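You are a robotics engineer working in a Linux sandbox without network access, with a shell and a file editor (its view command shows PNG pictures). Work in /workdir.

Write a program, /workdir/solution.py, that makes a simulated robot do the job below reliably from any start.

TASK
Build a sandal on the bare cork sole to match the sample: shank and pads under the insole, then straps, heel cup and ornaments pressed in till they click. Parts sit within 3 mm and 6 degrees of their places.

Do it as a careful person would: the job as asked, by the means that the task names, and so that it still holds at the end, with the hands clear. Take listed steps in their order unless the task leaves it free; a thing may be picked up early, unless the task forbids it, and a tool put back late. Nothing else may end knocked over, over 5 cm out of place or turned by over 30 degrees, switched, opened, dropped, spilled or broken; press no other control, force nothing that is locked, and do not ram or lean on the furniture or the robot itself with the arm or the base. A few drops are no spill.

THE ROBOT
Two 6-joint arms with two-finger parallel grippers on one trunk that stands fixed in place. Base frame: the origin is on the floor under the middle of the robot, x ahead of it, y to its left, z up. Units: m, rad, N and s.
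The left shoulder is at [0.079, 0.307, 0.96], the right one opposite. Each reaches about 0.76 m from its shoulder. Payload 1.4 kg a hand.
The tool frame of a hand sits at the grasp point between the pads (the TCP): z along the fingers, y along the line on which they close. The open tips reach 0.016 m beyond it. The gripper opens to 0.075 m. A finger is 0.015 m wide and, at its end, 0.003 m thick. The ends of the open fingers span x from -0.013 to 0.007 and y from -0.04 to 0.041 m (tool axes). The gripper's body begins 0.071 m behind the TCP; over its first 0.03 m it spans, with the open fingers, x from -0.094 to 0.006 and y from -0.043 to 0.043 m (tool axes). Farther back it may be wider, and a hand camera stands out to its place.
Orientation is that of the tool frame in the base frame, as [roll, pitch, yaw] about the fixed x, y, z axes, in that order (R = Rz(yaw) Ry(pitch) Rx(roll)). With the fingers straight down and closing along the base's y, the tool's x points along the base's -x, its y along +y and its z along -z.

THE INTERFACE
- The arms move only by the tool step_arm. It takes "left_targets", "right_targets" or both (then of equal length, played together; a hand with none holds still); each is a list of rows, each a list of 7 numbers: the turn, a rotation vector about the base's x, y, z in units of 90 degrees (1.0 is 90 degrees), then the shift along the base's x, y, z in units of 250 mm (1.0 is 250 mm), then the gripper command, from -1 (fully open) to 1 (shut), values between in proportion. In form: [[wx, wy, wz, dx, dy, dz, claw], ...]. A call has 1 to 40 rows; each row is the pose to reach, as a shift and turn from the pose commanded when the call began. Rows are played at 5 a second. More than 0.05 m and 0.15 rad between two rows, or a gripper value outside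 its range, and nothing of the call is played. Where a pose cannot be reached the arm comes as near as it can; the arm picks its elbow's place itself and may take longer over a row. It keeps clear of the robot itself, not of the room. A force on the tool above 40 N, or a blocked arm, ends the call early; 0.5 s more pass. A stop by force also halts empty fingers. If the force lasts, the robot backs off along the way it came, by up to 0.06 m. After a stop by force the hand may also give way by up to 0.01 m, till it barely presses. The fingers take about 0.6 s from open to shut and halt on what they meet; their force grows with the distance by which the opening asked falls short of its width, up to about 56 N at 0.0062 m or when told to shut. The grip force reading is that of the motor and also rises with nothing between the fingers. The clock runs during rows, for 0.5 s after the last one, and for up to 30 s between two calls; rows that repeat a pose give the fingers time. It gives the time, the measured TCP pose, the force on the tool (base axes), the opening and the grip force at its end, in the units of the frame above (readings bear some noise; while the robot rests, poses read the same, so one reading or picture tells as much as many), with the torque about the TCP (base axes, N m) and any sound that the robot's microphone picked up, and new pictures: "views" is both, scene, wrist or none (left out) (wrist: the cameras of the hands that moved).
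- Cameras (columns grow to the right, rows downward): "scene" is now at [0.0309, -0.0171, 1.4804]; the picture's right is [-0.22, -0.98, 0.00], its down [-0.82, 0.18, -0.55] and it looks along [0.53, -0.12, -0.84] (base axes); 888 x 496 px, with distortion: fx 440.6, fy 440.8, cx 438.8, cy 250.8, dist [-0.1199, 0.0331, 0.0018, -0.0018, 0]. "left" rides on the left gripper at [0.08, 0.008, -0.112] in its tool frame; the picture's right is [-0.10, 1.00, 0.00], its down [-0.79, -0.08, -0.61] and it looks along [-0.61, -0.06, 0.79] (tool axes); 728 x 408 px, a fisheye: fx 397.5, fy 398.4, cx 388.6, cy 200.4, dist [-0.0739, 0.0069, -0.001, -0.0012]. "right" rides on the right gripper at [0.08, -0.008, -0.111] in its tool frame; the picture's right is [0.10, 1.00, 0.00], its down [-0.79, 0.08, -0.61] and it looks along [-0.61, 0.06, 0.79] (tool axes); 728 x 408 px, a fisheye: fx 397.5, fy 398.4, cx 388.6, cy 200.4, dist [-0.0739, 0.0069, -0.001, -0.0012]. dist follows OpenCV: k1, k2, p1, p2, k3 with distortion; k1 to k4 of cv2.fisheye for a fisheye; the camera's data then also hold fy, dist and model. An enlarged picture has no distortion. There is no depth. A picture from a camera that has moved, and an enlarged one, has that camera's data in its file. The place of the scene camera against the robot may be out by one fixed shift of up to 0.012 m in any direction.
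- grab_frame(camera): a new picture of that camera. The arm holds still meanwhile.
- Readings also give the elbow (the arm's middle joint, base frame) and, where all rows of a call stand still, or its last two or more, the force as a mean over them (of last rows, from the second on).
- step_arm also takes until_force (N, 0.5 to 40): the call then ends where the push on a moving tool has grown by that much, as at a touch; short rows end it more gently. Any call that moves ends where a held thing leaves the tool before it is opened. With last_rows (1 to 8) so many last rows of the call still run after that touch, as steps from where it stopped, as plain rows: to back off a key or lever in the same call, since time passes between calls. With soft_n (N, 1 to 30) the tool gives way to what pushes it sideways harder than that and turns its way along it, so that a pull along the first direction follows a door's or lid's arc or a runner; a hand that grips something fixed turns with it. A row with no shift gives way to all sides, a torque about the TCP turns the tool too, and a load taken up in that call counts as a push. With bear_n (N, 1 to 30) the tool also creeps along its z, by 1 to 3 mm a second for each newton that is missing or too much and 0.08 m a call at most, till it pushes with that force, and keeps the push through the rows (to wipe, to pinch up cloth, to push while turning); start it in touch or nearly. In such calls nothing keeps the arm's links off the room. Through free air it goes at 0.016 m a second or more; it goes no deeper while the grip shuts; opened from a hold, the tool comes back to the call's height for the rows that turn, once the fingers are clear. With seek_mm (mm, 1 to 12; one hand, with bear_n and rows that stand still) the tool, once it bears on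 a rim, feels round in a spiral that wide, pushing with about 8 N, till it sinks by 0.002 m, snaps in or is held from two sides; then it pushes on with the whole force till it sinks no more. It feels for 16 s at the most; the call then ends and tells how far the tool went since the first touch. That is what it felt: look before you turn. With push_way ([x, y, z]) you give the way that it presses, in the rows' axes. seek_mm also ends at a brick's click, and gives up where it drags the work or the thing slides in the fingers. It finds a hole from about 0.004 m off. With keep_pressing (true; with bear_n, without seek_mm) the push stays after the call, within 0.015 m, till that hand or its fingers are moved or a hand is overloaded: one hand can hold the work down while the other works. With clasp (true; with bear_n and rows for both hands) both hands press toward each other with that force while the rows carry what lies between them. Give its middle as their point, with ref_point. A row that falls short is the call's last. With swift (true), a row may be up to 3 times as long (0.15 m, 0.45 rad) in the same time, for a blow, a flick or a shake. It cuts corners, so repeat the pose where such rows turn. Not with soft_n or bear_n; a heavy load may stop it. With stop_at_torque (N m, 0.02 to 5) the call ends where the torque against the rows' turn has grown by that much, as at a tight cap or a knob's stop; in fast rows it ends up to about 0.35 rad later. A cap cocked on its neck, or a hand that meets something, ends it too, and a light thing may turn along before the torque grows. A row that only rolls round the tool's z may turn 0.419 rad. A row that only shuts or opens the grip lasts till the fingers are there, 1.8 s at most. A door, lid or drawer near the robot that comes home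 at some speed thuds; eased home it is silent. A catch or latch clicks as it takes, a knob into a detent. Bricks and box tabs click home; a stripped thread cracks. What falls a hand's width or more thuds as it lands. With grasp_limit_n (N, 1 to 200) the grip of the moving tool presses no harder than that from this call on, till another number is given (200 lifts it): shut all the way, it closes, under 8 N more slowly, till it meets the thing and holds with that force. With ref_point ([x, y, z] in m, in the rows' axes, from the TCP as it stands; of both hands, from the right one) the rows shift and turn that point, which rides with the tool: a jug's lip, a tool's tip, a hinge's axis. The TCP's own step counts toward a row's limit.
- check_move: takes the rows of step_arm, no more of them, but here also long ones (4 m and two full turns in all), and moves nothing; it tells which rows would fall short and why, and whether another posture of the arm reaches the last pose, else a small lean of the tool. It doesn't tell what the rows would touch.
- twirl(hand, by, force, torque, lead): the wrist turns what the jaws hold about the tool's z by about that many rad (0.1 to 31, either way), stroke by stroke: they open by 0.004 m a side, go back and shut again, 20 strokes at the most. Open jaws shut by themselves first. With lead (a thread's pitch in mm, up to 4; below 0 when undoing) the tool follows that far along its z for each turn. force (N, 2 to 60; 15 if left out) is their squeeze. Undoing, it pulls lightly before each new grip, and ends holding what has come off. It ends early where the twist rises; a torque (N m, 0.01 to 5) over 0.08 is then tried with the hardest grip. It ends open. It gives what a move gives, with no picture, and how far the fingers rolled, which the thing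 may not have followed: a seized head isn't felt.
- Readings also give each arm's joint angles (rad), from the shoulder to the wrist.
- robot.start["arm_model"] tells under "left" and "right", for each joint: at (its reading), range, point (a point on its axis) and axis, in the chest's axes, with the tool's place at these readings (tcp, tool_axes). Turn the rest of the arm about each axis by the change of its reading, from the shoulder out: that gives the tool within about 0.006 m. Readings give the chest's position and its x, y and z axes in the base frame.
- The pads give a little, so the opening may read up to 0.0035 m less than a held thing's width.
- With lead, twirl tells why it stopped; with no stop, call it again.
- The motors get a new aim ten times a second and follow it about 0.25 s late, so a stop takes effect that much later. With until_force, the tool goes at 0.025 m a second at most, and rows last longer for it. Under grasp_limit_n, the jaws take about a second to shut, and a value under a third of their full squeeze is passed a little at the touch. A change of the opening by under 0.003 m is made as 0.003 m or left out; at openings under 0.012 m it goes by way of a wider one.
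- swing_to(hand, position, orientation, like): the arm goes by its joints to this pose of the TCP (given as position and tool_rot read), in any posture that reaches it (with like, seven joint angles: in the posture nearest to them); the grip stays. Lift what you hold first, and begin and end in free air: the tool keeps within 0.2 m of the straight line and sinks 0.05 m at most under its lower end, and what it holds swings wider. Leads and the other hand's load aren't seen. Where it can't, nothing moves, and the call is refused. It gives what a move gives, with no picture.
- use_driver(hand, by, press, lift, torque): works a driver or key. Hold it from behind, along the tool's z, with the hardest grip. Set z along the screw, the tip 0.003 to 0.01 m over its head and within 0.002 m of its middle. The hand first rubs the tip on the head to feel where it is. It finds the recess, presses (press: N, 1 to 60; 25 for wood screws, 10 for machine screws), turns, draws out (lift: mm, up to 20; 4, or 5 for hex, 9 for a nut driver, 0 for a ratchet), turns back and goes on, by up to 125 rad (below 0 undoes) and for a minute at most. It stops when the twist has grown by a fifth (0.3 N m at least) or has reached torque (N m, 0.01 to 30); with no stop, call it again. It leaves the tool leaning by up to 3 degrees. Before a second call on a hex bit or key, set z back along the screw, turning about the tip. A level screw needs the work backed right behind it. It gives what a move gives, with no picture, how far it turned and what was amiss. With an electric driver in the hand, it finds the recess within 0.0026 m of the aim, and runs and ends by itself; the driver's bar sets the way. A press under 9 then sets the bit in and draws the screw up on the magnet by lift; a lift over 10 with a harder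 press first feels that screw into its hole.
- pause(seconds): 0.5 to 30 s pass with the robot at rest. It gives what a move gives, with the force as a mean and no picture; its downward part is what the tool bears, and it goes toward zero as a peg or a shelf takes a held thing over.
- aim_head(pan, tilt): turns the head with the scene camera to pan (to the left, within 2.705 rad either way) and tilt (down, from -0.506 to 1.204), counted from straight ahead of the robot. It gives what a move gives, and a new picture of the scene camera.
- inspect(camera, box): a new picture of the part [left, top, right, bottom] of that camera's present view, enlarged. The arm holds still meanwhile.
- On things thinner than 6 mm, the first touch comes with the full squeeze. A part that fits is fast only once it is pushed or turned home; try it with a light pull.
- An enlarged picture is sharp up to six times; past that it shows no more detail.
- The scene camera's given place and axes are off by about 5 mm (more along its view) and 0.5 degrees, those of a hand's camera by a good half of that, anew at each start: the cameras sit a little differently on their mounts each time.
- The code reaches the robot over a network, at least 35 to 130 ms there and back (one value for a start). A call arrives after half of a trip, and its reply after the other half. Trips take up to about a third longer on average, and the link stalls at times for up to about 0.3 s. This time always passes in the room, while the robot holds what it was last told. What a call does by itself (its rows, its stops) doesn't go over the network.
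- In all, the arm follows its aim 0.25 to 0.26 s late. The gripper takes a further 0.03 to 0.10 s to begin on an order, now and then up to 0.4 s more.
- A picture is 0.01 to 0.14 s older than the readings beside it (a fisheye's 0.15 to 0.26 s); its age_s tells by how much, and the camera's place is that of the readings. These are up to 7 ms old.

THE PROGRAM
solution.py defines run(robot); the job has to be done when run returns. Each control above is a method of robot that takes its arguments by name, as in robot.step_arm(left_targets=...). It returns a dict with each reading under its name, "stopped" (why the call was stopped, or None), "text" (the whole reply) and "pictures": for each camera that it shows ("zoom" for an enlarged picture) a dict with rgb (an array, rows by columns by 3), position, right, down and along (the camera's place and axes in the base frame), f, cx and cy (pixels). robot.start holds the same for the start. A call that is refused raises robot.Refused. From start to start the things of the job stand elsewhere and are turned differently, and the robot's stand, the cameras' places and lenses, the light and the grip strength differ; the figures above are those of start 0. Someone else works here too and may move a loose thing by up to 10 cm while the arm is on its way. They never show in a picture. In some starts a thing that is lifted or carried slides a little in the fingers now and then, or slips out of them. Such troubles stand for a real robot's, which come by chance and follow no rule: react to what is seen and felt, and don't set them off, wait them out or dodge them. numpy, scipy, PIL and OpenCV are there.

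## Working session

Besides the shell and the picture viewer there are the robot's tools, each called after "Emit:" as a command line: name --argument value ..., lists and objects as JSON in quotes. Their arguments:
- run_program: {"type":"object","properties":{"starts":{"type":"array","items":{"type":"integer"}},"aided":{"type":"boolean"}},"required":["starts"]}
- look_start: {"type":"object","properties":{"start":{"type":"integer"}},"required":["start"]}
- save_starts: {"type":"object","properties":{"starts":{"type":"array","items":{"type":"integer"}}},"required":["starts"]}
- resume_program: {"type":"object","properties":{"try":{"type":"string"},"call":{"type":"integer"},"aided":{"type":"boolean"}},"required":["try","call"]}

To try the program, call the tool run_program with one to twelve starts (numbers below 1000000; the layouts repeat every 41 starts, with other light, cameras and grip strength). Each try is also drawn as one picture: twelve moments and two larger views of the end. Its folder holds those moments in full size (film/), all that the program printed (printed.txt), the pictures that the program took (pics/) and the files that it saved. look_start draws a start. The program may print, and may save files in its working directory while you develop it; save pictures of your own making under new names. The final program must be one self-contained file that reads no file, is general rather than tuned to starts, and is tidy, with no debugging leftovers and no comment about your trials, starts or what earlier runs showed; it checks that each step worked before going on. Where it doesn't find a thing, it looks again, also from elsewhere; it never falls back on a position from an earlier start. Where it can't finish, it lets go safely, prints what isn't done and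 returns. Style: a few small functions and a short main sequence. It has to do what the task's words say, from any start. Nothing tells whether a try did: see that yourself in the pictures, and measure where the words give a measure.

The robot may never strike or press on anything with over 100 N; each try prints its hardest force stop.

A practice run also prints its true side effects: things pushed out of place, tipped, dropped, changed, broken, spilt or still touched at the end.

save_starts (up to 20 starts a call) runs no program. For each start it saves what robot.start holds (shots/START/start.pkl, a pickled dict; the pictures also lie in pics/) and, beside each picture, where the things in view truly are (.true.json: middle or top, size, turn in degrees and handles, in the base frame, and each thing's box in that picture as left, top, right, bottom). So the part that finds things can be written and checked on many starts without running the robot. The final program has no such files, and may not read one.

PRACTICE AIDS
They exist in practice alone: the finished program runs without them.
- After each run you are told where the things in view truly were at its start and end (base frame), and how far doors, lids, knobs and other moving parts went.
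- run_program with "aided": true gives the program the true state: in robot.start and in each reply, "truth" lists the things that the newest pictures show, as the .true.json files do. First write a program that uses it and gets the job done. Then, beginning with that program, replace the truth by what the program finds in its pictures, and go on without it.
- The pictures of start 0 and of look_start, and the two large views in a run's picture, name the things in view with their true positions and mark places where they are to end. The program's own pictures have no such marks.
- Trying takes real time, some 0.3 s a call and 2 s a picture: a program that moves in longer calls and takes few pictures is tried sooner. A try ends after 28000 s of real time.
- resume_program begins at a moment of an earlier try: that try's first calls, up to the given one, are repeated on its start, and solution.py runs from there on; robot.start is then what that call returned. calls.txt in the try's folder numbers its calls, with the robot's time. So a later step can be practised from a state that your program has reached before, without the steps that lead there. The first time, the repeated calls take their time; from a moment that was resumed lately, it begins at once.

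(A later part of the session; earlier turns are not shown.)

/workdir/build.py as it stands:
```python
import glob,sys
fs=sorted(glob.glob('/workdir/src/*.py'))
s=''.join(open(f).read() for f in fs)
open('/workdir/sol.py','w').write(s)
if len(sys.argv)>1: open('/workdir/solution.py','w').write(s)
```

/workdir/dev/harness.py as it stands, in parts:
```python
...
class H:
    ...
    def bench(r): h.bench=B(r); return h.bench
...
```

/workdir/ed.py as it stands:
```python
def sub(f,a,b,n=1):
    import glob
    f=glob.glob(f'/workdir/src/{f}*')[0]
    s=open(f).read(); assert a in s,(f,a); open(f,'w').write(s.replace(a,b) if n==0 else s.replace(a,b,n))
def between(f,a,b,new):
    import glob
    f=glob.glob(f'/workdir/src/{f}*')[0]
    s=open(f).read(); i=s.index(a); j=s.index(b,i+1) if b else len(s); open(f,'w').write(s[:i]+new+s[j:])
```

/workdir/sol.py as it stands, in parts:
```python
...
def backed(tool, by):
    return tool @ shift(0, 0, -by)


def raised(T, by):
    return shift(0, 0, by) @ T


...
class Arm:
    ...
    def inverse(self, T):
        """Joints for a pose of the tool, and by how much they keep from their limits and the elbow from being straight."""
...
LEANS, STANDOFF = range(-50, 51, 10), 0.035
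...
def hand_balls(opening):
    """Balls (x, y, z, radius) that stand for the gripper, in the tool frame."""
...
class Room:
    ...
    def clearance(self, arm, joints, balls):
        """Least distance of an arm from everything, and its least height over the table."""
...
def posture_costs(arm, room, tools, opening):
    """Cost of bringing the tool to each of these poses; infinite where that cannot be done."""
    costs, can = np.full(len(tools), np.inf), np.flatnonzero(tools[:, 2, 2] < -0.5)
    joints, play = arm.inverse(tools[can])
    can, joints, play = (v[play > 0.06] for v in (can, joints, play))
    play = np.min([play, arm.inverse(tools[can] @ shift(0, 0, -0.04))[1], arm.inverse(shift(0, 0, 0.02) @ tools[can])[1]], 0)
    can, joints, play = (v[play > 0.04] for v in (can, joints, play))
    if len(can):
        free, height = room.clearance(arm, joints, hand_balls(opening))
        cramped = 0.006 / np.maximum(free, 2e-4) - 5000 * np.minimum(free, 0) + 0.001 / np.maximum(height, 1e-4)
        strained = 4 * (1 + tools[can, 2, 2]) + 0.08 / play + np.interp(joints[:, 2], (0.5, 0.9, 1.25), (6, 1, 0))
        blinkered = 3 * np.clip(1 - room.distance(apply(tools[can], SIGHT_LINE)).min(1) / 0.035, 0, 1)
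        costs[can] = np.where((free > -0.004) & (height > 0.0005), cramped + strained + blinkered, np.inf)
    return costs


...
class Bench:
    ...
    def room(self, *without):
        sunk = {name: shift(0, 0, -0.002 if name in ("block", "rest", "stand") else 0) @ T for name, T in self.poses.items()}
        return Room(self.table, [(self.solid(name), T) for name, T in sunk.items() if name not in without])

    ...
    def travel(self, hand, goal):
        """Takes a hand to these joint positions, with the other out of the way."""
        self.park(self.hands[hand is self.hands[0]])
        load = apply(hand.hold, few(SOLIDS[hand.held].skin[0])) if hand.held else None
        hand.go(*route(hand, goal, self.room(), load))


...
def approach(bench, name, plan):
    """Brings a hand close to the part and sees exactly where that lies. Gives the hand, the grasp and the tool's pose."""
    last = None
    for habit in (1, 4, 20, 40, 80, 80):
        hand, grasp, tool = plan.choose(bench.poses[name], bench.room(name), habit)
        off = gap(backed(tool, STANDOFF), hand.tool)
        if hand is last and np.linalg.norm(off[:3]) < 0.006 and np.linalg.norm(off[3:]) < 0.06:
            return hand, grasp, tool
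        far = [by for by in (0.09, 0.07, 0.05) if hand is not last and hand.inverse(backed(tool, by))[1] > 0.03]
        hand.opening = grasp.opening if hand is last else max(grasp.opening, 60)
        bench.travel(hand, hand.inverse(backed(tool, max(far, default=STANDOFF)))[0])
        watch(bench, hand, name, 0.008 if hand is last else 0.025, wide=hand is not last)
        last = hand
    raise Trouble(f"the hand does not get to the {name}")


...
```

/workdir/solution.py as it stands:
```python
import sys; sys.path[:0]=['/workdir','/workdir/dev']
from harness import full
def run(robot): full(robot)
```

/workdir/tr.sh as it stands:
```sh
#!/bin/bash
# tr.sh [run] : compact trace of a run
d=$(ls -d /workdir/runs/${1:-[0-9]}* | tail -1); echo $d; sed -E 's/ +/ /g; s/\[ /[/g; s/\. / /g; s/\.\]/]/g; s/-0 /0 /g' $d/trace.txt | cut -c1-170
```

```bash
cd /workdir; python3 - <<'E'
from ed import *
between('60','    play = np.min([play, arm.inverse(tools[can] @','        cramped =','''    hover, hover_play = arm.inverse(backed(tools[can], STANDOFF + 0.005))
    play = np.min([play, hover_play, arm.inverse(raised(tools[can], 0.02))[1]], 0)
    can, joints, hover, play = (v[play > 0.04] for v in (can, joints, hover, play))
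    if len(can):
        free, height = room.clearance(arm, joints, hand_balls(opening))
        free = np.minimum(free, room.clearance(arm, hover, hand_balls(opening)[-4:])[0])
''')
sub('80','''        far = [by for by in (0.09, 0.07, 0.05) if hand is not last and hand.inverse(backed(tool, by))[1] > 0.03]
        hand.opening = grasp.opening if hand is last else max(grasp.opening, 60)
        bench.travel(hand, hand.inverse(backed(tool, max(far, default=STANDOFF)))[0])
''','''        hand.opening = grasp.opening if hand is last else max(grasp.opening, 60)
        hovers, play = hand.inverse(np.array([backed(tool, by) for by in (STANDOFF, 0.05, 0.07, 0.09)]))
        clear = (play > 0.03) & (bench.room().clearance(hand, hovers, hand_balls(hand.opening))[0] > 0.01)
        bench.travel(hand, hovers[0 if hand is last else np.flatnonzero(clear).max(initial=0)])
''')
E
python3 build.py; ./tr.sh 051_start5 | grep -E "gripped|put down|touch|down|BUILT|TROUBLE|unseated|scan|slip" | cut -c1-125 | sed -n '9,75p'
```

```text
[112] unseated 0.9532101943944288
[112] BUILT heel pad TRUE [0.4 -0.5 -0.6] yaw -65.0 tilt 0
[120] gripped forefoot pad 49.599999999999994 52.00000039012786 15.8
[125] put down [-0.9 1.6 -1.9 1.5 6.9 -1.7]
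[139] gripped forefoot pad 28.0 29.999999999969997 17.0
[146] touch [-2.5 -1.4 0 0 1.1 -0.6] stretch [0.4 0 -0.7] TRUE [-2.6 19.1 1.4] yaw 0.0 tilt 4
[152] down [-1.7 -1 -2.8 -0.5 0.9 0.2] TRUE [-2.6 0.1 -1.6] yaw 1.0 tilt 3
[156] unseated 1.1899002895420003
[156] BUILT forefoot pad TRUE [-0.6 1.1 -0.6] yaw 0.0 tilt 0
[166] gripped insole 62.4 64.07130789779622 17.1
[180] down [-1.5 0.9 -0.7 0.3 0.7 0 ] TRUE [-1 1 3] yaw 0.0 tilt 0
[191] down [-1.1 1 -1.1 0.3 0.1 0 ] TRUE [-1 1 2] yaw 0.0 tilt 0
[202] down [-1.4 0.2 0.8 0.3 0.6 0 ] TRUE [0 -1 5] yaw 0.0 tilt 0
[211] down [-0.5 0.8 1 0.2 -0.3 0 ] TRUE [1 0 5] yaw 0.0 tilt 1
[215] unseated 0.972694042995877
[215] BUILT insole TRUE [0 1 -0.1] yaw 0.0 tilt 0
[224] gripped toe strap 3.2 5.585688252427605 30.6
[230] put down [0 -0.1 -0.3 -5.1 1.7 3.4]
[240] gripped toe strap 17.6 17.9000009999801 30.3
[251] down [-1 -0.4 -4.6 -0.1 0 0 ] TRUE [-0.6 0.2 -4.7] yaw 0.0 tilt 1
[259] BUILT toe strap TRUE [0.4 0.2 -0.2] yaw 0.0 tilt 0
[265] gripped wide strap 3.5999999999999996 5.171817914591273 31.4
[270] put down [1 0.4 0.5 -4 -2 1.2]
[282] gripped wide strap 3.2 4.640952970703972 31.6
[287] put down [1 -0.3 0.1 -5.8 2.1 -2.5]
[296] gripped wide strap 33.599999999999994 33.900001999962086 30.6
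[313] down [8 1.2 2.5 0.9 -1.2 -0.1] TRUE [4.4 1.1 2.4] yaw 0.0 tilt 2
[329] down [2.4 1 5.4 0.2 -0.6 0 ] TRUE [1.4 1.1 6.4] yaw 0.0 tilt 7
[343] down [4.7 1.5 4.5 0.3 -0.4 0 ] TRUE [3.4 2.1 5.4] yaw 0.0 tilt 6
[355] down [5.5 1.3 3.2 0.4 -1 -0.1] TRUE [2.4 1.1 2.4] yaw 0.0 tilt 2
[377] TROUBLE the wide strap cannot be lined up
[385] scan [35.5 -39.7 74 ] {'wide strap': array([367., -362., 765])}
[391] gripped wide strap 33.599999999999994 33.900001999962086 30.3
[408] down [1.2 0.5 1 0 -0.3 0 ] TRUE [1.4 1.1 0.4] yaw 0.0 tilt 1
[422] down [3.7 1.7 2.3 0.1 -0.7 -0.1] TRUE [3.4 2.1 1.4] yaw 0.0 tilt 1
[428] down [2.9 1.3 2 -0.1 -0.3 0 ] TRUE [3.4 2.1 1.4] yaw 0.0 tilt 0
[436] down [-0.8 0 -7.6 0.1 0.3 0 ] TRUE [-0.6 0.1 -7.6] yaw 0.0 tilt 0
[444] BUILT wide strap TRUE [0.4 0.1 -0.1] yaw 0.0 tilt 0
[450] gripped instep strap 4.4 7.222564355834667 30.9
[455] put down [-2.7 2.8 -0.4 10.1 8.1 -3 ]
[465] gripped instep strap 25.6 25.900001999970105 29.1
[480] down [0.1 -0.3 -7 -0.3 0.4 0 ] TRUE [1 -0.1 -7.7] yaw 0.0 tilt 2
[488] BUILT instep strap TRUE [0 -0.1 -0.2] yaw 0.0 tilt 0
[497] gripped heel cup 67.19999999999999 68.13250205314193 27.1
[502] put down [-1.7 0.9 -1.4 1.2 5.8 -0.4]
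[511] gripped heel cup 66.8 68.13250205314193 27.9
[516] put down [2.2 1.4 2 10.3 -6.4 -1.5]
[529] gripped heel cup 59.2 61.84565340896639 25.5
[542] down [-0.4 0.6 -5.1 -0.1 0.1 -0.1] TRUE [-0.8 0.8 -5.6] yaw 0.0 tilt 0
[550] BUILT heel cup TRUE [0.2 0.8 -0.1] yaw 0.0 tilt 0
[558] gripped small stud 12.8 14.00000013051193 30.3
[565] touch [-4 -1.5 0 -1.2 -3.6 -0.3] stretch [-0.4 0 0.6] TRUE [-9.6 0.2 -0.2] yaw 21.0 tilt 2
[580] down [1.5 0.7 -0.1 -0.4 -0.3 0.4] TRUE [2.4 1.2 -0.2] yaw 22.0 tilt 2
[586] down [-0.6 0 -3.6 -0.5 -0.3 0.4] TRUE [0.4 1.2 -4.2] yaw 22.0 tilt 2
[597] unseated 0.6093119262814316
[605] BUILT small stud TRUE [0.4 1.2 0.4] yaw 22.0 tilt 0
[611] gripped buckle 26.4 27.45651277634088 27.7
[618] touch [-2.9 0.1 0 0 -1 0.3] stretch [1 -0.1 -1.8] TRUE [-1.6 -3.9 0.2] yaw 0.0 tilt 1
[627] down [0.9 0.6 -0.2 0.4 0 0.1] TRUE [2.4 1.1 0.2] yaw -1.0 tilt 0
[633] down [1.5 0.5 -0.3 0.6 0.3 0 ] TRUE [2.4 1.1 0.2] yaw -1.0 tilt 1
[641] down [1.1 -0.3 -0.2 0.2 -0.4 0 ] TRUE [2.4 0.1 0.2] yaw 0.0 tilt 0
[649] down [-0.7 0 -2.6 0.3 0.5 0.1] TRUE [0.4 1.1 -1.8] yaw 0.0 tilt 0
[657] BUILT buckle TRUE [0.4 1.1 1.1] yaw -1.0 tilt 0
[668] gripped large stud 20.799999999999997 22.000000130503928 29.0
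[675] touch [-6.1 3.7 0 -0.5 1.1 1.2] stretch [0.7 -0.1 -1.1] TRUE [-6 -2.1 -0.2] yaw -80.0 tilt 3
[682] down [-0.4 -0.6 -2.7 -1.6 -0.6 -0.7] TRUE [0 -0.1 -3.2] yaw -81.0 tilt 3
[693] unseated 1.5930344884091379
```

```bash
cd /workdir && wc -l src/*.py && cat src/10_geom.py src/20_models.py
```

```text
   219 src/10_geom.py
   191 src/20_models.py
   188 src/30_vision.py
   207 src/40_find.py
   183 src/50_arm.py
   294 src/60_plan.py
   236 src/70_bench.py
    93 src/80_work.py
   244 src/85_fit.py
    79 src/90_main.py
  1934 total
import contextlib
import copy
import functools
import itertools

import cv2
import numpy as np
from scipy import ndimage, sparse
from scipy.interpolate import CubicSpline
from scipy.optimize import least_squares
from scipy.spatial.transform import Rotation

MM = 0.001
UP = np.array([0.0, 0.0, 1.0])


# ---------------------------------------------------------------- geometry

def turn(axis, angle):
    """Rotation matrices about axis 0, 1 or 2."""
    angle = np.asarray(angle, float)
    i, j = (axis + 1) % 3, (axis + 2) % 3
    R = np.zeros(angle.shape + (3, 3))
    R[..., axis, axis] = 1
    R[..., i, i] = R[..., j, j] = np.cos(angle)
    R[..., j, i] = np.sin(angle)
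    R[..., i, j] = -np.sin(angle)
    return R


def pose(R=np.eye(3), p=(0, 0, 0)):
    R, p = np.asarray(R, float), np.asarray(p, float)
    T = np.zeros(np.broadcast_shapes(R.shape[:-2], p.shape[:-1]) + (4, 4))
    T[..., :3, :3], T[..., :3, 3], T[..., 3, 3] = R, p, 1
    return T


def shift(*p):
    return pose(p=np.ravel(p))


def backed(tool, by):
    return tool @ shift(0, 0, -by)


def raised(T, by):
    return shift(0, 0, by) @ T


def inv(T):
    Rt = T[..., :3, :3].swapaxes(-1, -2)
    return pose(Rt, -(Rt @ T[..., :3, 3:])[..., 0])


def apply(T, points):
    return points @ T[..., :3, :3].swapaxes(-1, -2) + T[..., None, :3, 3]


def unit(v):
    return v / (np.linalg.norm(v, axis=-1, keepdims=True) + 1e-12)


def few(points):
    return points[::max(1, len(points) // 150)]


def rotvec(R):
    return Rotation.from_matrix(R[..., :3, :3]).as_rotvec()


def gap(A, B):
    """Shift and turn (6 numbers, in the parent's axes) that take pose B to pose A."""
    return np.r_[A[:3, 3] - B[:3, 3], rotvec(A[:3, :3] @ B[:3, :3].T)]


def nudged(T, d):
    return pose(Rotation.from_rotvec(d[3:]).as_matrix() @ T[:3, :3], T[:3, 3] + d[:3])


# ---------------------------------------------------------------- solids

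(TABLE, LEATHER, CORK, PIT, BLACK, BEIGE, WOOD, GOLD, SILVER, STEEL, BLUE, GREEN, FINGER, SHADE, CARD, THREAD,
 MIRROR) = range(17)
TONES = np.array([
    (0, 0, 0), (-0.26, 0.52, 0.21), (-0.12, 0.29, 0.21), (-0.2, 0.29, 0.2), (-0.47, 0.1, 0.02), (0.04, 0.08, 0.08),
    (-0.15, 0.24, 0.2), (-0.16, 0.28, 0.65), (-0.02, -0.05, -0.1), (-0.08, -0.07, -0.14), (-0.11, -0.84, -0.5),
    (-0.14, -0.58, 0.54), (-0.36, -0.04, -0.13), (-0.41, 0.52, 0.29), (0.11, -0.035, -0.07), (0.05, 0.03, 0),
    (-0.03, 0, 0)], np.float32)


def area_vector(loop):
    return np.cross(loop, np.roll(loop, -1, axis=0)).sum(0) / 2


def loft(rings, material, caps=True):
    """Faces of the solid that runs through these rings of points (mm)."""
    rings = np.asarray(rings, float)
    sides = np.stack([rings[:-1], np.roll(rings[:-1], -1, 1), np.roll(rings[1:], -1, 1), rings[1:]], 2)
    loops = list(sides.reshape(-1, 4, 3)) + [rings[0][::-1], rings[-1]]
    way = 1 if sum(area_vector(loop) @ loop.mean(0) for loop in loops) > 0 else -1
    return [(material, [loop[::way]]) for loop in (loops if caps else loops[:-2])]


def level(outline, z):
    return np.c_[outline, np.full(len(outline), z)]


def prism(outline, low, high, material, caps=True):
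    return loft([level(outline, low), level(outline, high)], material, caps)


def pit(outline, low, high, material):
    """Walls of a hollow."""
    return [(material, [loop[::-1]]) for _, (loop,) in prism(outline, low, high, material, caps=False)]


def flat(outline, z, material, holes=()):
    loop = level(outline, z)
    return [(material, [loop[::1 if area_vector(loop)[2] > 0 else -1]] + [level(h, z) for h in holes])]


def oblong(w, h, x=0, y=0, r=0, steps=4):
    corners = np.array([[1, 1], [-1, 1], [-1, -1], [1, -1]]) * [w / 2 - r, h / 2 - r] + [x, y]
    if not r:
        return corners
    a = (np.arange(4)[:, None] + np.linspace(0, 1, steps + 1)) * np.pi / 2
    return (corners[:, None] + r * np.stack([np.cos(a), np.sin(a)], -1)).reshape(-1, 2)


def circle(r, x=0, y=0, n=24):
    a = np.arange(n) * 2 * np.pi / n
    return np.c_[x + r * np.cos(a), y + r * np.sin(a)]


def lathe(profile, material, n=24, x=0):
    return loft([level(circle(r, x, 0, n), z) for r, z in profile], material)


def curve(points, count):
    """A smooth line through the points."""
    run = np.r_[0, np.cumsum(np.linalg.norm(np.diff(points, axis=0), axis=1))]
    return CubicSpline(run, points)(np.interp(np.linspace(0, len(run) - 1, count), np.arange(len(run)), run))


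def moved(faces, T):
    return [(m, [loop @ T[:3, :3].T + T[:3, 3] / MM for loop in loops]) for m, loops in faces]


def loop_normals(loop):
    return unit(np.roll(loop, -1, 0) - np.roll(loop, 1, 0))[:, ::-1] * [1, -1]


def normals_of(line):
    d = unit(np.gradient(line[:, :2], axis=0))
    return np.c_[d[:, 1], -d[:, 0]]


class Solid:
    """Flat faces with their colours, and the edges where they meet."""

    def __init__(self, faces):
        self.faces = faces
        self.material = np.array([m for m, _ in faces])
        self.normal = unit(np.array([area_vector(loops[0]) for _, loops in faces]))
        self.anchor = np.array([loops[0].mean(0) for _, loops in faces]) * MM
        loops = [(f, loop) for f, (_, ls) in enumerate(faces) for loop in ls]
        ends = np.concatenate([np.stack([loop, np.roll(loop, -1, 0)], 1) for _, loop in loops])
        owner = np.concatenate([np.full(len(loop), f) for f, loop in loops])
        ids = np.unique(ends.reshape(-1, 3).round(4) + 0.0, axis=0, return_inverse=True)[1].reshape(-1, 2)
        _, self.first, edge = np.unique(np.sort(ids, 1), axis=0, return_index=True, return_inverse=True)
        self.ends = ends[self.first] * MM
        self.sides = np.stack([owner[self.first]] * 2, 1)
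        self.sides[edge.ravel(), 1] = owner
        self.rims = sparse.csr_matrix((np.ones(len(owner), np.float32), (owner, edge.ravel())))
        a, b = self.sides.T
        self.sharp = (a == b) | (self.material[a] != self.material[b]) | ((self.normal[a] * self.normal[b]).sum(1) < 0.8)
        self.points = np.unique(self.ends.reshape(-1, 3), axis=0)
        self.low, self.high = self.points.min(0), self.points.max(0)
        self.middle = (self.low + self.high) / 2
        self.radius = np.linalg.norm(self.points - self.middle, axis=1).max()

    def skin(self):
        """Points on the surface, about a millimetre apart, and their materials."""
        points, materials = [], []
        for (material, loops), n in zip(self.faces, self.normal):
            u = unit(loops[0][1] - loops[0][0])
            axes = np.stack([u, np.cross(n, u)])
            plane = [(loop - loops[0][0]) @ axes.T for loop in loops]
            low, size = plane[0].min(0), np.ptp(plane[0], axis=0) + 1e-6
            cells = np.ceil(size).astype(int)
            mask = cv2.fillPoly(np.zeros(cells[::-1] + 1, np.uint8),
                                [np.rint((p - low) / size * cells).astype(np.int32) for p in plane], 1)
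            points.append((np.argwhere(mask)[:, ::-1] * size / cells + low) @ axes + loops[0][0])
            materials.append(np.full(len(points[-1]), material))
        points = np.concatenate(points)
        keep = np.unique(np.rint(points / 0.9).astype(int) @ [1, 1000, 1000000], return_index=True)[1]
        return points[keep] * MM, np.concatenate(materials)[keep]

    def hit(self, T, rays):
        """Depth and face met by each ray (x, y at depth 1) of a camera in whose frame this lies at T."""
        depth, face = np.full(len(rays), np.inf), np.full(len(rays), -1)
        ends = apply(T, self.ends)
        if ends[..., 2].max() < 0.02:
            return depth, face
        ends = (ends[..., :2] / np.maximum(ends[..., 2:], 0.005)).astype(np.float32)
        near = np.flatnonzero(((rays >= ends.min((0, 1))) & (rays <= ends.max((0, 1)))).all(1))
        (x0, y0), (x1, y1) = ends.transpose(1, 2, 0)[..., None]
        x, y = rays[near].T.astype(np.float32)
        crossed = ((y0 > y) != (y1 > y)) & (((x1 - x0) * (y - y0) > (y1 - y0) * (x - x0)) == (y1 > y0))
        normal = self.normal @ T[:3, :3].T
        offset = (normal * apply(T, self.anchor)).sum(1)
        front = np.flatnonzero(offset < 0)
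        f, r = np.nonzero((self.rims[front] @ crossed.astype(np.float32)).astype(np.int8) & 1)
        f, r = front[f], near[r]
        z = np.abs(offset[f] / ((normal[f, :2] * rays[r]).sum(1) + normal[f, 2] + 1e-12))
        order = np.argsort(-z)
        depth[r[order]], face[r[order]] = z[order], f[order]
        return depth, face


# ---------------------------------------------------------------- the things, measured in mm

TOP, FLOOR, TAB, STUD_PIN, BUCKLE_PIN = 34.0, 31.1, 9.5, 5.6, 3.9
OUTLINE = curve(np.array([
    (-0.7, -127.8), (-17.9, -122.3), (-26.6, -115.2), (-33.3, -104.1), (-37.2, -87.1), (-39.5, -59.7),
    (-41.7, -30.8), (-45.9, -1.4), (-48.9, 26.0), (-48.6, 48.6), (-44.4, 71.7), (-37.4, 91.2), (-27.2, 107.4),
    (-15.2, 119.1), (-3.3, 125.3), (8.7, 127.0), (18.4, 125.1), (28.0, 118.5), (37.1, 106.7), (44.6, 89.0),
    (48.3, 68.9), (49.0, 44.9), (45.8, 20.4), (40.3, -9.2), (37.3, -34.7), (37.0, -63.7), (35.6, -88.6),
    (31.9, -104.3), (25.2, -115.3), (16.5, -122.4), (-0.7, -127.8)]), 91)[:-1]
SLOTS = {"heel cup": (-0.78, -82.0, 32.23, 10), "instep strap": (-2.0, -22.5, 34.94, 20),
         "wide strap": (-1.6, 29.7, 41.95, 28), "toe strap": (2.39, 73.8, 39.95, 12)}
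POCKETS = {"shank": (oblong(14, 90), -1.62, -17.57, 6), "heel pad": (circle(17.85, n=32), -0.61, -90.86, 9),
           "forefoot pad": (oblong(52, 30, r=12), 0.38, 53.74, 9)}
ARCHES = {
    "toe strap": [(40.0, 9.5), (38.9, 16.3), (35.6, 22.1), (29.9, 27.0), (21.6, 30.7), (11.6, 33.1), (0, 34.0)],
    "wide strap": [(42.0, 9.5), (40.8, 23.1), (37.6, 33.5), (32.2, 41.7), (24.2, 47.5), (13.7, 50.6), (0, 51.8)],
    "instep strap": [(35.0, 9.5), (34.3, 29.3), (32.0, 46.4), (28.1, 59.8), (25.6, 64.7), (22.5, 68.6),
                     (18.7, 71.2), (14.2, 72.9), (0, 74.0)]}
STITCHES = {"toe strap": (24, 4.44), "wide strap": (31, 4.37), "instep strap": (37, 4.22)}
CUP_MIDDLE = 24
CUP_WALL = [(32.7, 46.9, 27.7), (31.9, 37.1, 37.0), (30.5, 27.8, 43.7), (28.0, 19.4, 48.6), (23.3, 11.6, 52.6),
            (16.2, 5.1, 55.4), (7.4, 1.3, 56.9), (0, -0.1, 57.3)]


def mirrored(half):
    half = np.array(half, float)
    other = half[-2::-1].copy()
    other[:, 0] *= -1
    return np.r_[half, other]


def inset(by, from_slots):
    """The sole's outline drawn in by so much, with a notch where a slot comes near."""
    line = OUTLINE + by * loop_normals(OUTLINE)
    for x, y, half, width in SLOTS.values():
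        ends = y + np.array([-1, 1]) * (width / 2 + 3 + from_slots)
        for side, end in itertools.product((-1, 1), ends):
            after = np.roll(line, -1, 0)
            i = np.flatnonzero(((line[:, 1] > end) != (after[:, 1] > end)) & (line[:, 0] * side > 0))[0]
            cuts = [line[i] + (after[i] - line[i]) * (end + d - line[i, 1]) / (after[i, 1] - line[i, 1])
                    for d in (0.01 * side, -0.01 * side)]
            if abs(cuts[0][0] - x) > half - 2 - from_slots:
                line = np.insert(line, i + 1, cuts, axis=0)
        beside = (line[:, 1] > ends[0]) & (line[:, 1] < ends[1])
        line[beside, 0] = x + np.clip(line[beside, 0] - x, 2 + from_slots - half, half - 2 - from_slots)
    return line


def sole_faces():
    slots = [oblong(10.8, 3.8, -0.75, -122.4)]
    slots += [oblong(3.8, width + 0.8, x + side * half, y) for x, y, half, width in SLOTS.values() for side in (-1, 1)]
    pockets = [(shape * (1 + 1.15 / np.ptp(shape, axis=0)) + [x, y], FLOOR - depth)
               for shape, x, y, depth in POCKETS.values()]
    recess = inset(8.6, 0)
    faces = prism(OUTLINE, 0, 5.1, BLACK, False) + prism(OUTLINE, 5.1, 31, CORK, False)
    faces += prism(OUTLINE, 31, TOP, LEATHER, False) + flat(OUTLINE, TOP, LEATHER, [recess] + slots)
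    faces += pit(recess, FLOOR, TOP, SHADE) + flat(recess, FLOOR, CORK, [shape for shape, _ in pockets])
    for slot in slots:
        faces += pit(slot, 24, TOP, SHADE) + flat(slot, 24, SHADE)
    for shape, low in pockets:
        faces += pit(shape, low, FLOOR, PIT) + flat(shape, low, PIT)
    return faces


def pad_faces(name, material):
    shape, _, _, depth = POCKETS[name]
    return loft([level(shape - by * loop_normals(shape), z) for by, z in ((0.9, 0), (0, 0.9), (0, depth - 0.9), (0.9, depth))], material)


def tab_faces(width, x, y=0.0, angle=0.0):
    rings = [level(oblong(1.2, width - 2.8), 0), level(oblong(3, width), 2), level(oblong(3, width), TAB - 0.001)]
    return moved(loft(rings, LEATHER), pose(turn(2, angle), [x * MM, y * MM, 0]))


def arch_of(name):
    line = curve(mirrored(ARCHES[name]), 2 * len(mirrored(ARCHES[name])) - 1)
    normals = normals_of(line)
    normals[[0, -1]] = (1, 0), (-1, 0)
    return line, normals


def strap_faces(name):
    width, (line, normals) = SLOTS[name][3], arch_of(name)
    rings = [[(x + i * nx * 1.48, j * (width / 2 + 2.95), z + i * nz * 1.48) for i, j in oblong(2, 2)]
             for (x, z), (nx, nz) in zip(line, normals)]
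    return loft(rings, LEATHER) + tab_faces(width, line[0, 0]) + tab_faces(width, -line[0, 0])


def stitch_faces(name):
    (count, pitch), line = STITCHES[name], curve(mirrored(ARCHES[name]), 400)
    line += 1.55 * normals_of(line)
    run = np.r_[0, np.cumsum(np.linalg.norm(np.diff(line, axis=0), axis=1))]
    along, across = oblong(2.5, 0.9).T
    at = run[-1] / 2 + pitch * (np.arange(count)[:, None] - (count - 1) / 2) + along
    return [(THREAD, [np.c_[x, side * (SLOTS[name][3] / 2 + 0.8) - across, z]])
            for x, z in zip(*(np.interp(at, run, v) for v in line.T)) for side in (-1, 1)]


def cup_faces():
    wall = curve(mirrored(CUP_WALL), 29)
    rings = [[(*(point[:2] + i * normal * 1.37), z) for i, z in ((1, TAB), (-1, TAB), (-1, point[2]), (1, point[2]))]
             for point, normal in zip(wall, normals_of(wall))]
    return loft(rings, LEATHER) + tab_faces(10, 32.23, 40.5) + tab_faces(10, -32.23, 40.5) + tab_faces(10, 0, 0, np.pi / 2)


def stud_faces(radius, dome, pin, material, wall):
    cap = [(dome * np.cos(a), 10.66 + 4 * np.sin(a)) for a in np.radians([0, 25, 50, 72])]
    body = lathe([(radius, STUD_PIN), (radius, 10.65)] + cap, material)
    return ([(wall, loops) for _, loops in body[:24]] + body[24:]
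            + lathe([(pin - 1.05, 0), (pin, 1.7), (pin, STUD_PIN - 0.001)], material, 12))


def buckle_faces():
    half = mirrored([(25.4, 0), (24.5, 5.4), (21.6, 8.55), (16.0, 11.0), (9.6, 12.0), (0, 10.85)])
    line, section = curve(np.r_[half, -half[1:]], 41)[:-1], mirrored([(2.26, 0), (2.43, 0.75), (2.1, 2.2), (1.2, 3.2), (0, 3.5)])
    plan = line[:, None] + section[:, :1] * loop_normals(line)[:, None]
    rings = np.dstack([plan, 3.8 + section[:, 1] - 4.1 * (plan[..., 0] / 25) ** 2])
    faces = loft(np.r_[rings, rings[:1]], GOLD, False) + prism(oblong(21.65, 10.8), BUCKLE_PIN, 6.3, GOLD)
    faces += prism(oblong(6.9, 18), BUCKLE_PIN + 0.1, 6.55, GOLD)
    faces += sum((flat(oblong(20, 2.4, 0, y, 1.1, 2), 6.6, STEEL) for y in (-3.73, 0, 3.73)), [])
    return faces + sum((lathe([(0.1, 0), (1.35, 1.3), (0.85, 1.35), (0.85, BUCKLE_PIN - 0.01)], STEEL, 8, x) for x in (-7, 7)), [])


def stand_faces():
    posts = prism(circle(6, 0, 7, 12), 6.01, 18, WOOD) + prism(circle(5, 0, 45, 12), 6.01, 18, WOOD)
    return prism(oblong(50, 150), 0, 6, WOOD) + prism(oblong(18, 64, 0, -38), 6.01, 18, WOOD) + posts


def sign_faces():
    card = np.array([(-19.5, -45, 2), (-1.1, -45, 48), (-1.1, 45, 48), (-19.5, 45, 2)])
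    return loft([[(-20, y, 0), (20, y, 0), (0, y, 50)] for y in (-48, 48)], WOOD) + [(CARD, [card])]


def seat(x, y, z):
    return shift(x * MM, y * MM, z * MM)


def on_strap(name, pin):
    return SEATS[name] @ seat(0, 0, ARCHES[name][-1][1] + 1.5 - pin)


SEATS = {name: seat(x, y, FLOOR - depth) for name, (_, x, y, depth) in POCKETS.items()}
SEATS["insole"] = seat(0, 0, FLOOR)
SEATS.update({name: seat(*SLOTS[name][:2], TOP - TAB) for name in ARCHES})
SEATS["heel cup"] = seat(-0.77, -122.4, TOP - TAB)
CARRIERS = {"small stud": "toe strap", "buckle": "wide strap", "large stud": "instep strap"}
INLAYS, UPPERS = (*POCKETS, "insole"), (*ARCHES, "heel cup")
PINS = {"small stud": STUD_PIN, "buckle": BUCKLE_PIN, "large stud": STUD_PIN}
SEATS.update({name: on_strap(strap, PINS[name]) for name, strap in CARRIERS.items()})

FACES = {"shank": prism(POCKETS["shank"][0], 0, 6, STEEL), "heel pad": pad_faces("heel pad", BLUE),
         "forefoot pad": pad_faces("forefoot pad", GREEN)}
FACES.update({name: strap_faces(name) for name in ARCHES})
FACES.update({
    "sole": sole_faces(), "insole": prism(inset(9.6, 1), 0, 4, BEIGE), "heel cup": cup_faces(),
    "small stud": stud_faces(7, 5.1, 2.1, GOLD, GOLD), "large stud": stud_faces(11, 8, 3, SILVER, MIRROR), "buckle": buckle_faces(),
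    "stand": stand_faces(), "block": prism(oblong(50, 30), 0, 12, WOOD), "rest": prism(oblong(30, 220), 0, 14, WOOD),
    "sign": sign_faces()})


@functools.lru_cache(maxsize=20)
def sandal(parts):
    """The sole with these parts in their places."""
    shown = [name for name in parts if name not in POCKETS or "insole" not in parts]
    return Solid(FACES["sole"] + [face for name in shown for face in moved(FACES[name], SEATS[name])])


FACES["sample"] = [(m, [loop[::-1] * [-1, 1, 1] for loop in loops]) for m, loops in sandal(tuple(SEATS)).faces]
SOLIDS = {name: Solid(faces) for name, faces in FACES.items()}
CLOSE_UP = {**SOLIDS, **{name: Solid(FACES[name] + stitch_faces(name)) for name in ARCHES}}

FINGER_RINGS = [(16, 4.2, -3.8, 0.1, 1.8), (15.5, 6, -5.4, 0.1, 2.7), (2, 6, -17.7, 0.1, 5.2), (-11.4, 6.1, -29.9, 0.9, 7.6),
                (-24.3, 6.2, -41, 1.6, 12.9), (-47.6, 6.3, -63, 3, 22.6), (-62, 6.4, -90, 3.6, 25)]


def tips(opening):
    """Corners of the pads' ends in the tool frame; they reach a little beyond what shows of the fingers."""
    return np.array([(x, y * (opening / 2 + 3), 17.2) for x in (-7.7, 7.7) for y in (-1, 1)]) * MM


@functools.lru_cache(maxsize=40)
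def fingers(opening):
    """Both fingers and the gripper's body in the tool frame, at this opening in mm."""
    faces = prism(oblong(100, 86, -44), -90, -63, FINGER)
    for side in (-1, 1):
        faces += loft([[(x, side * (opening / 2 + y), z)
                        for x, y in ((front, inner), (front, outer), (back, min(outer, inner + 3)), (back, inner))]
                       for z, front, back, inner, outer in FINGER_RINGS], FINGER)
    return Solid(faces)
```

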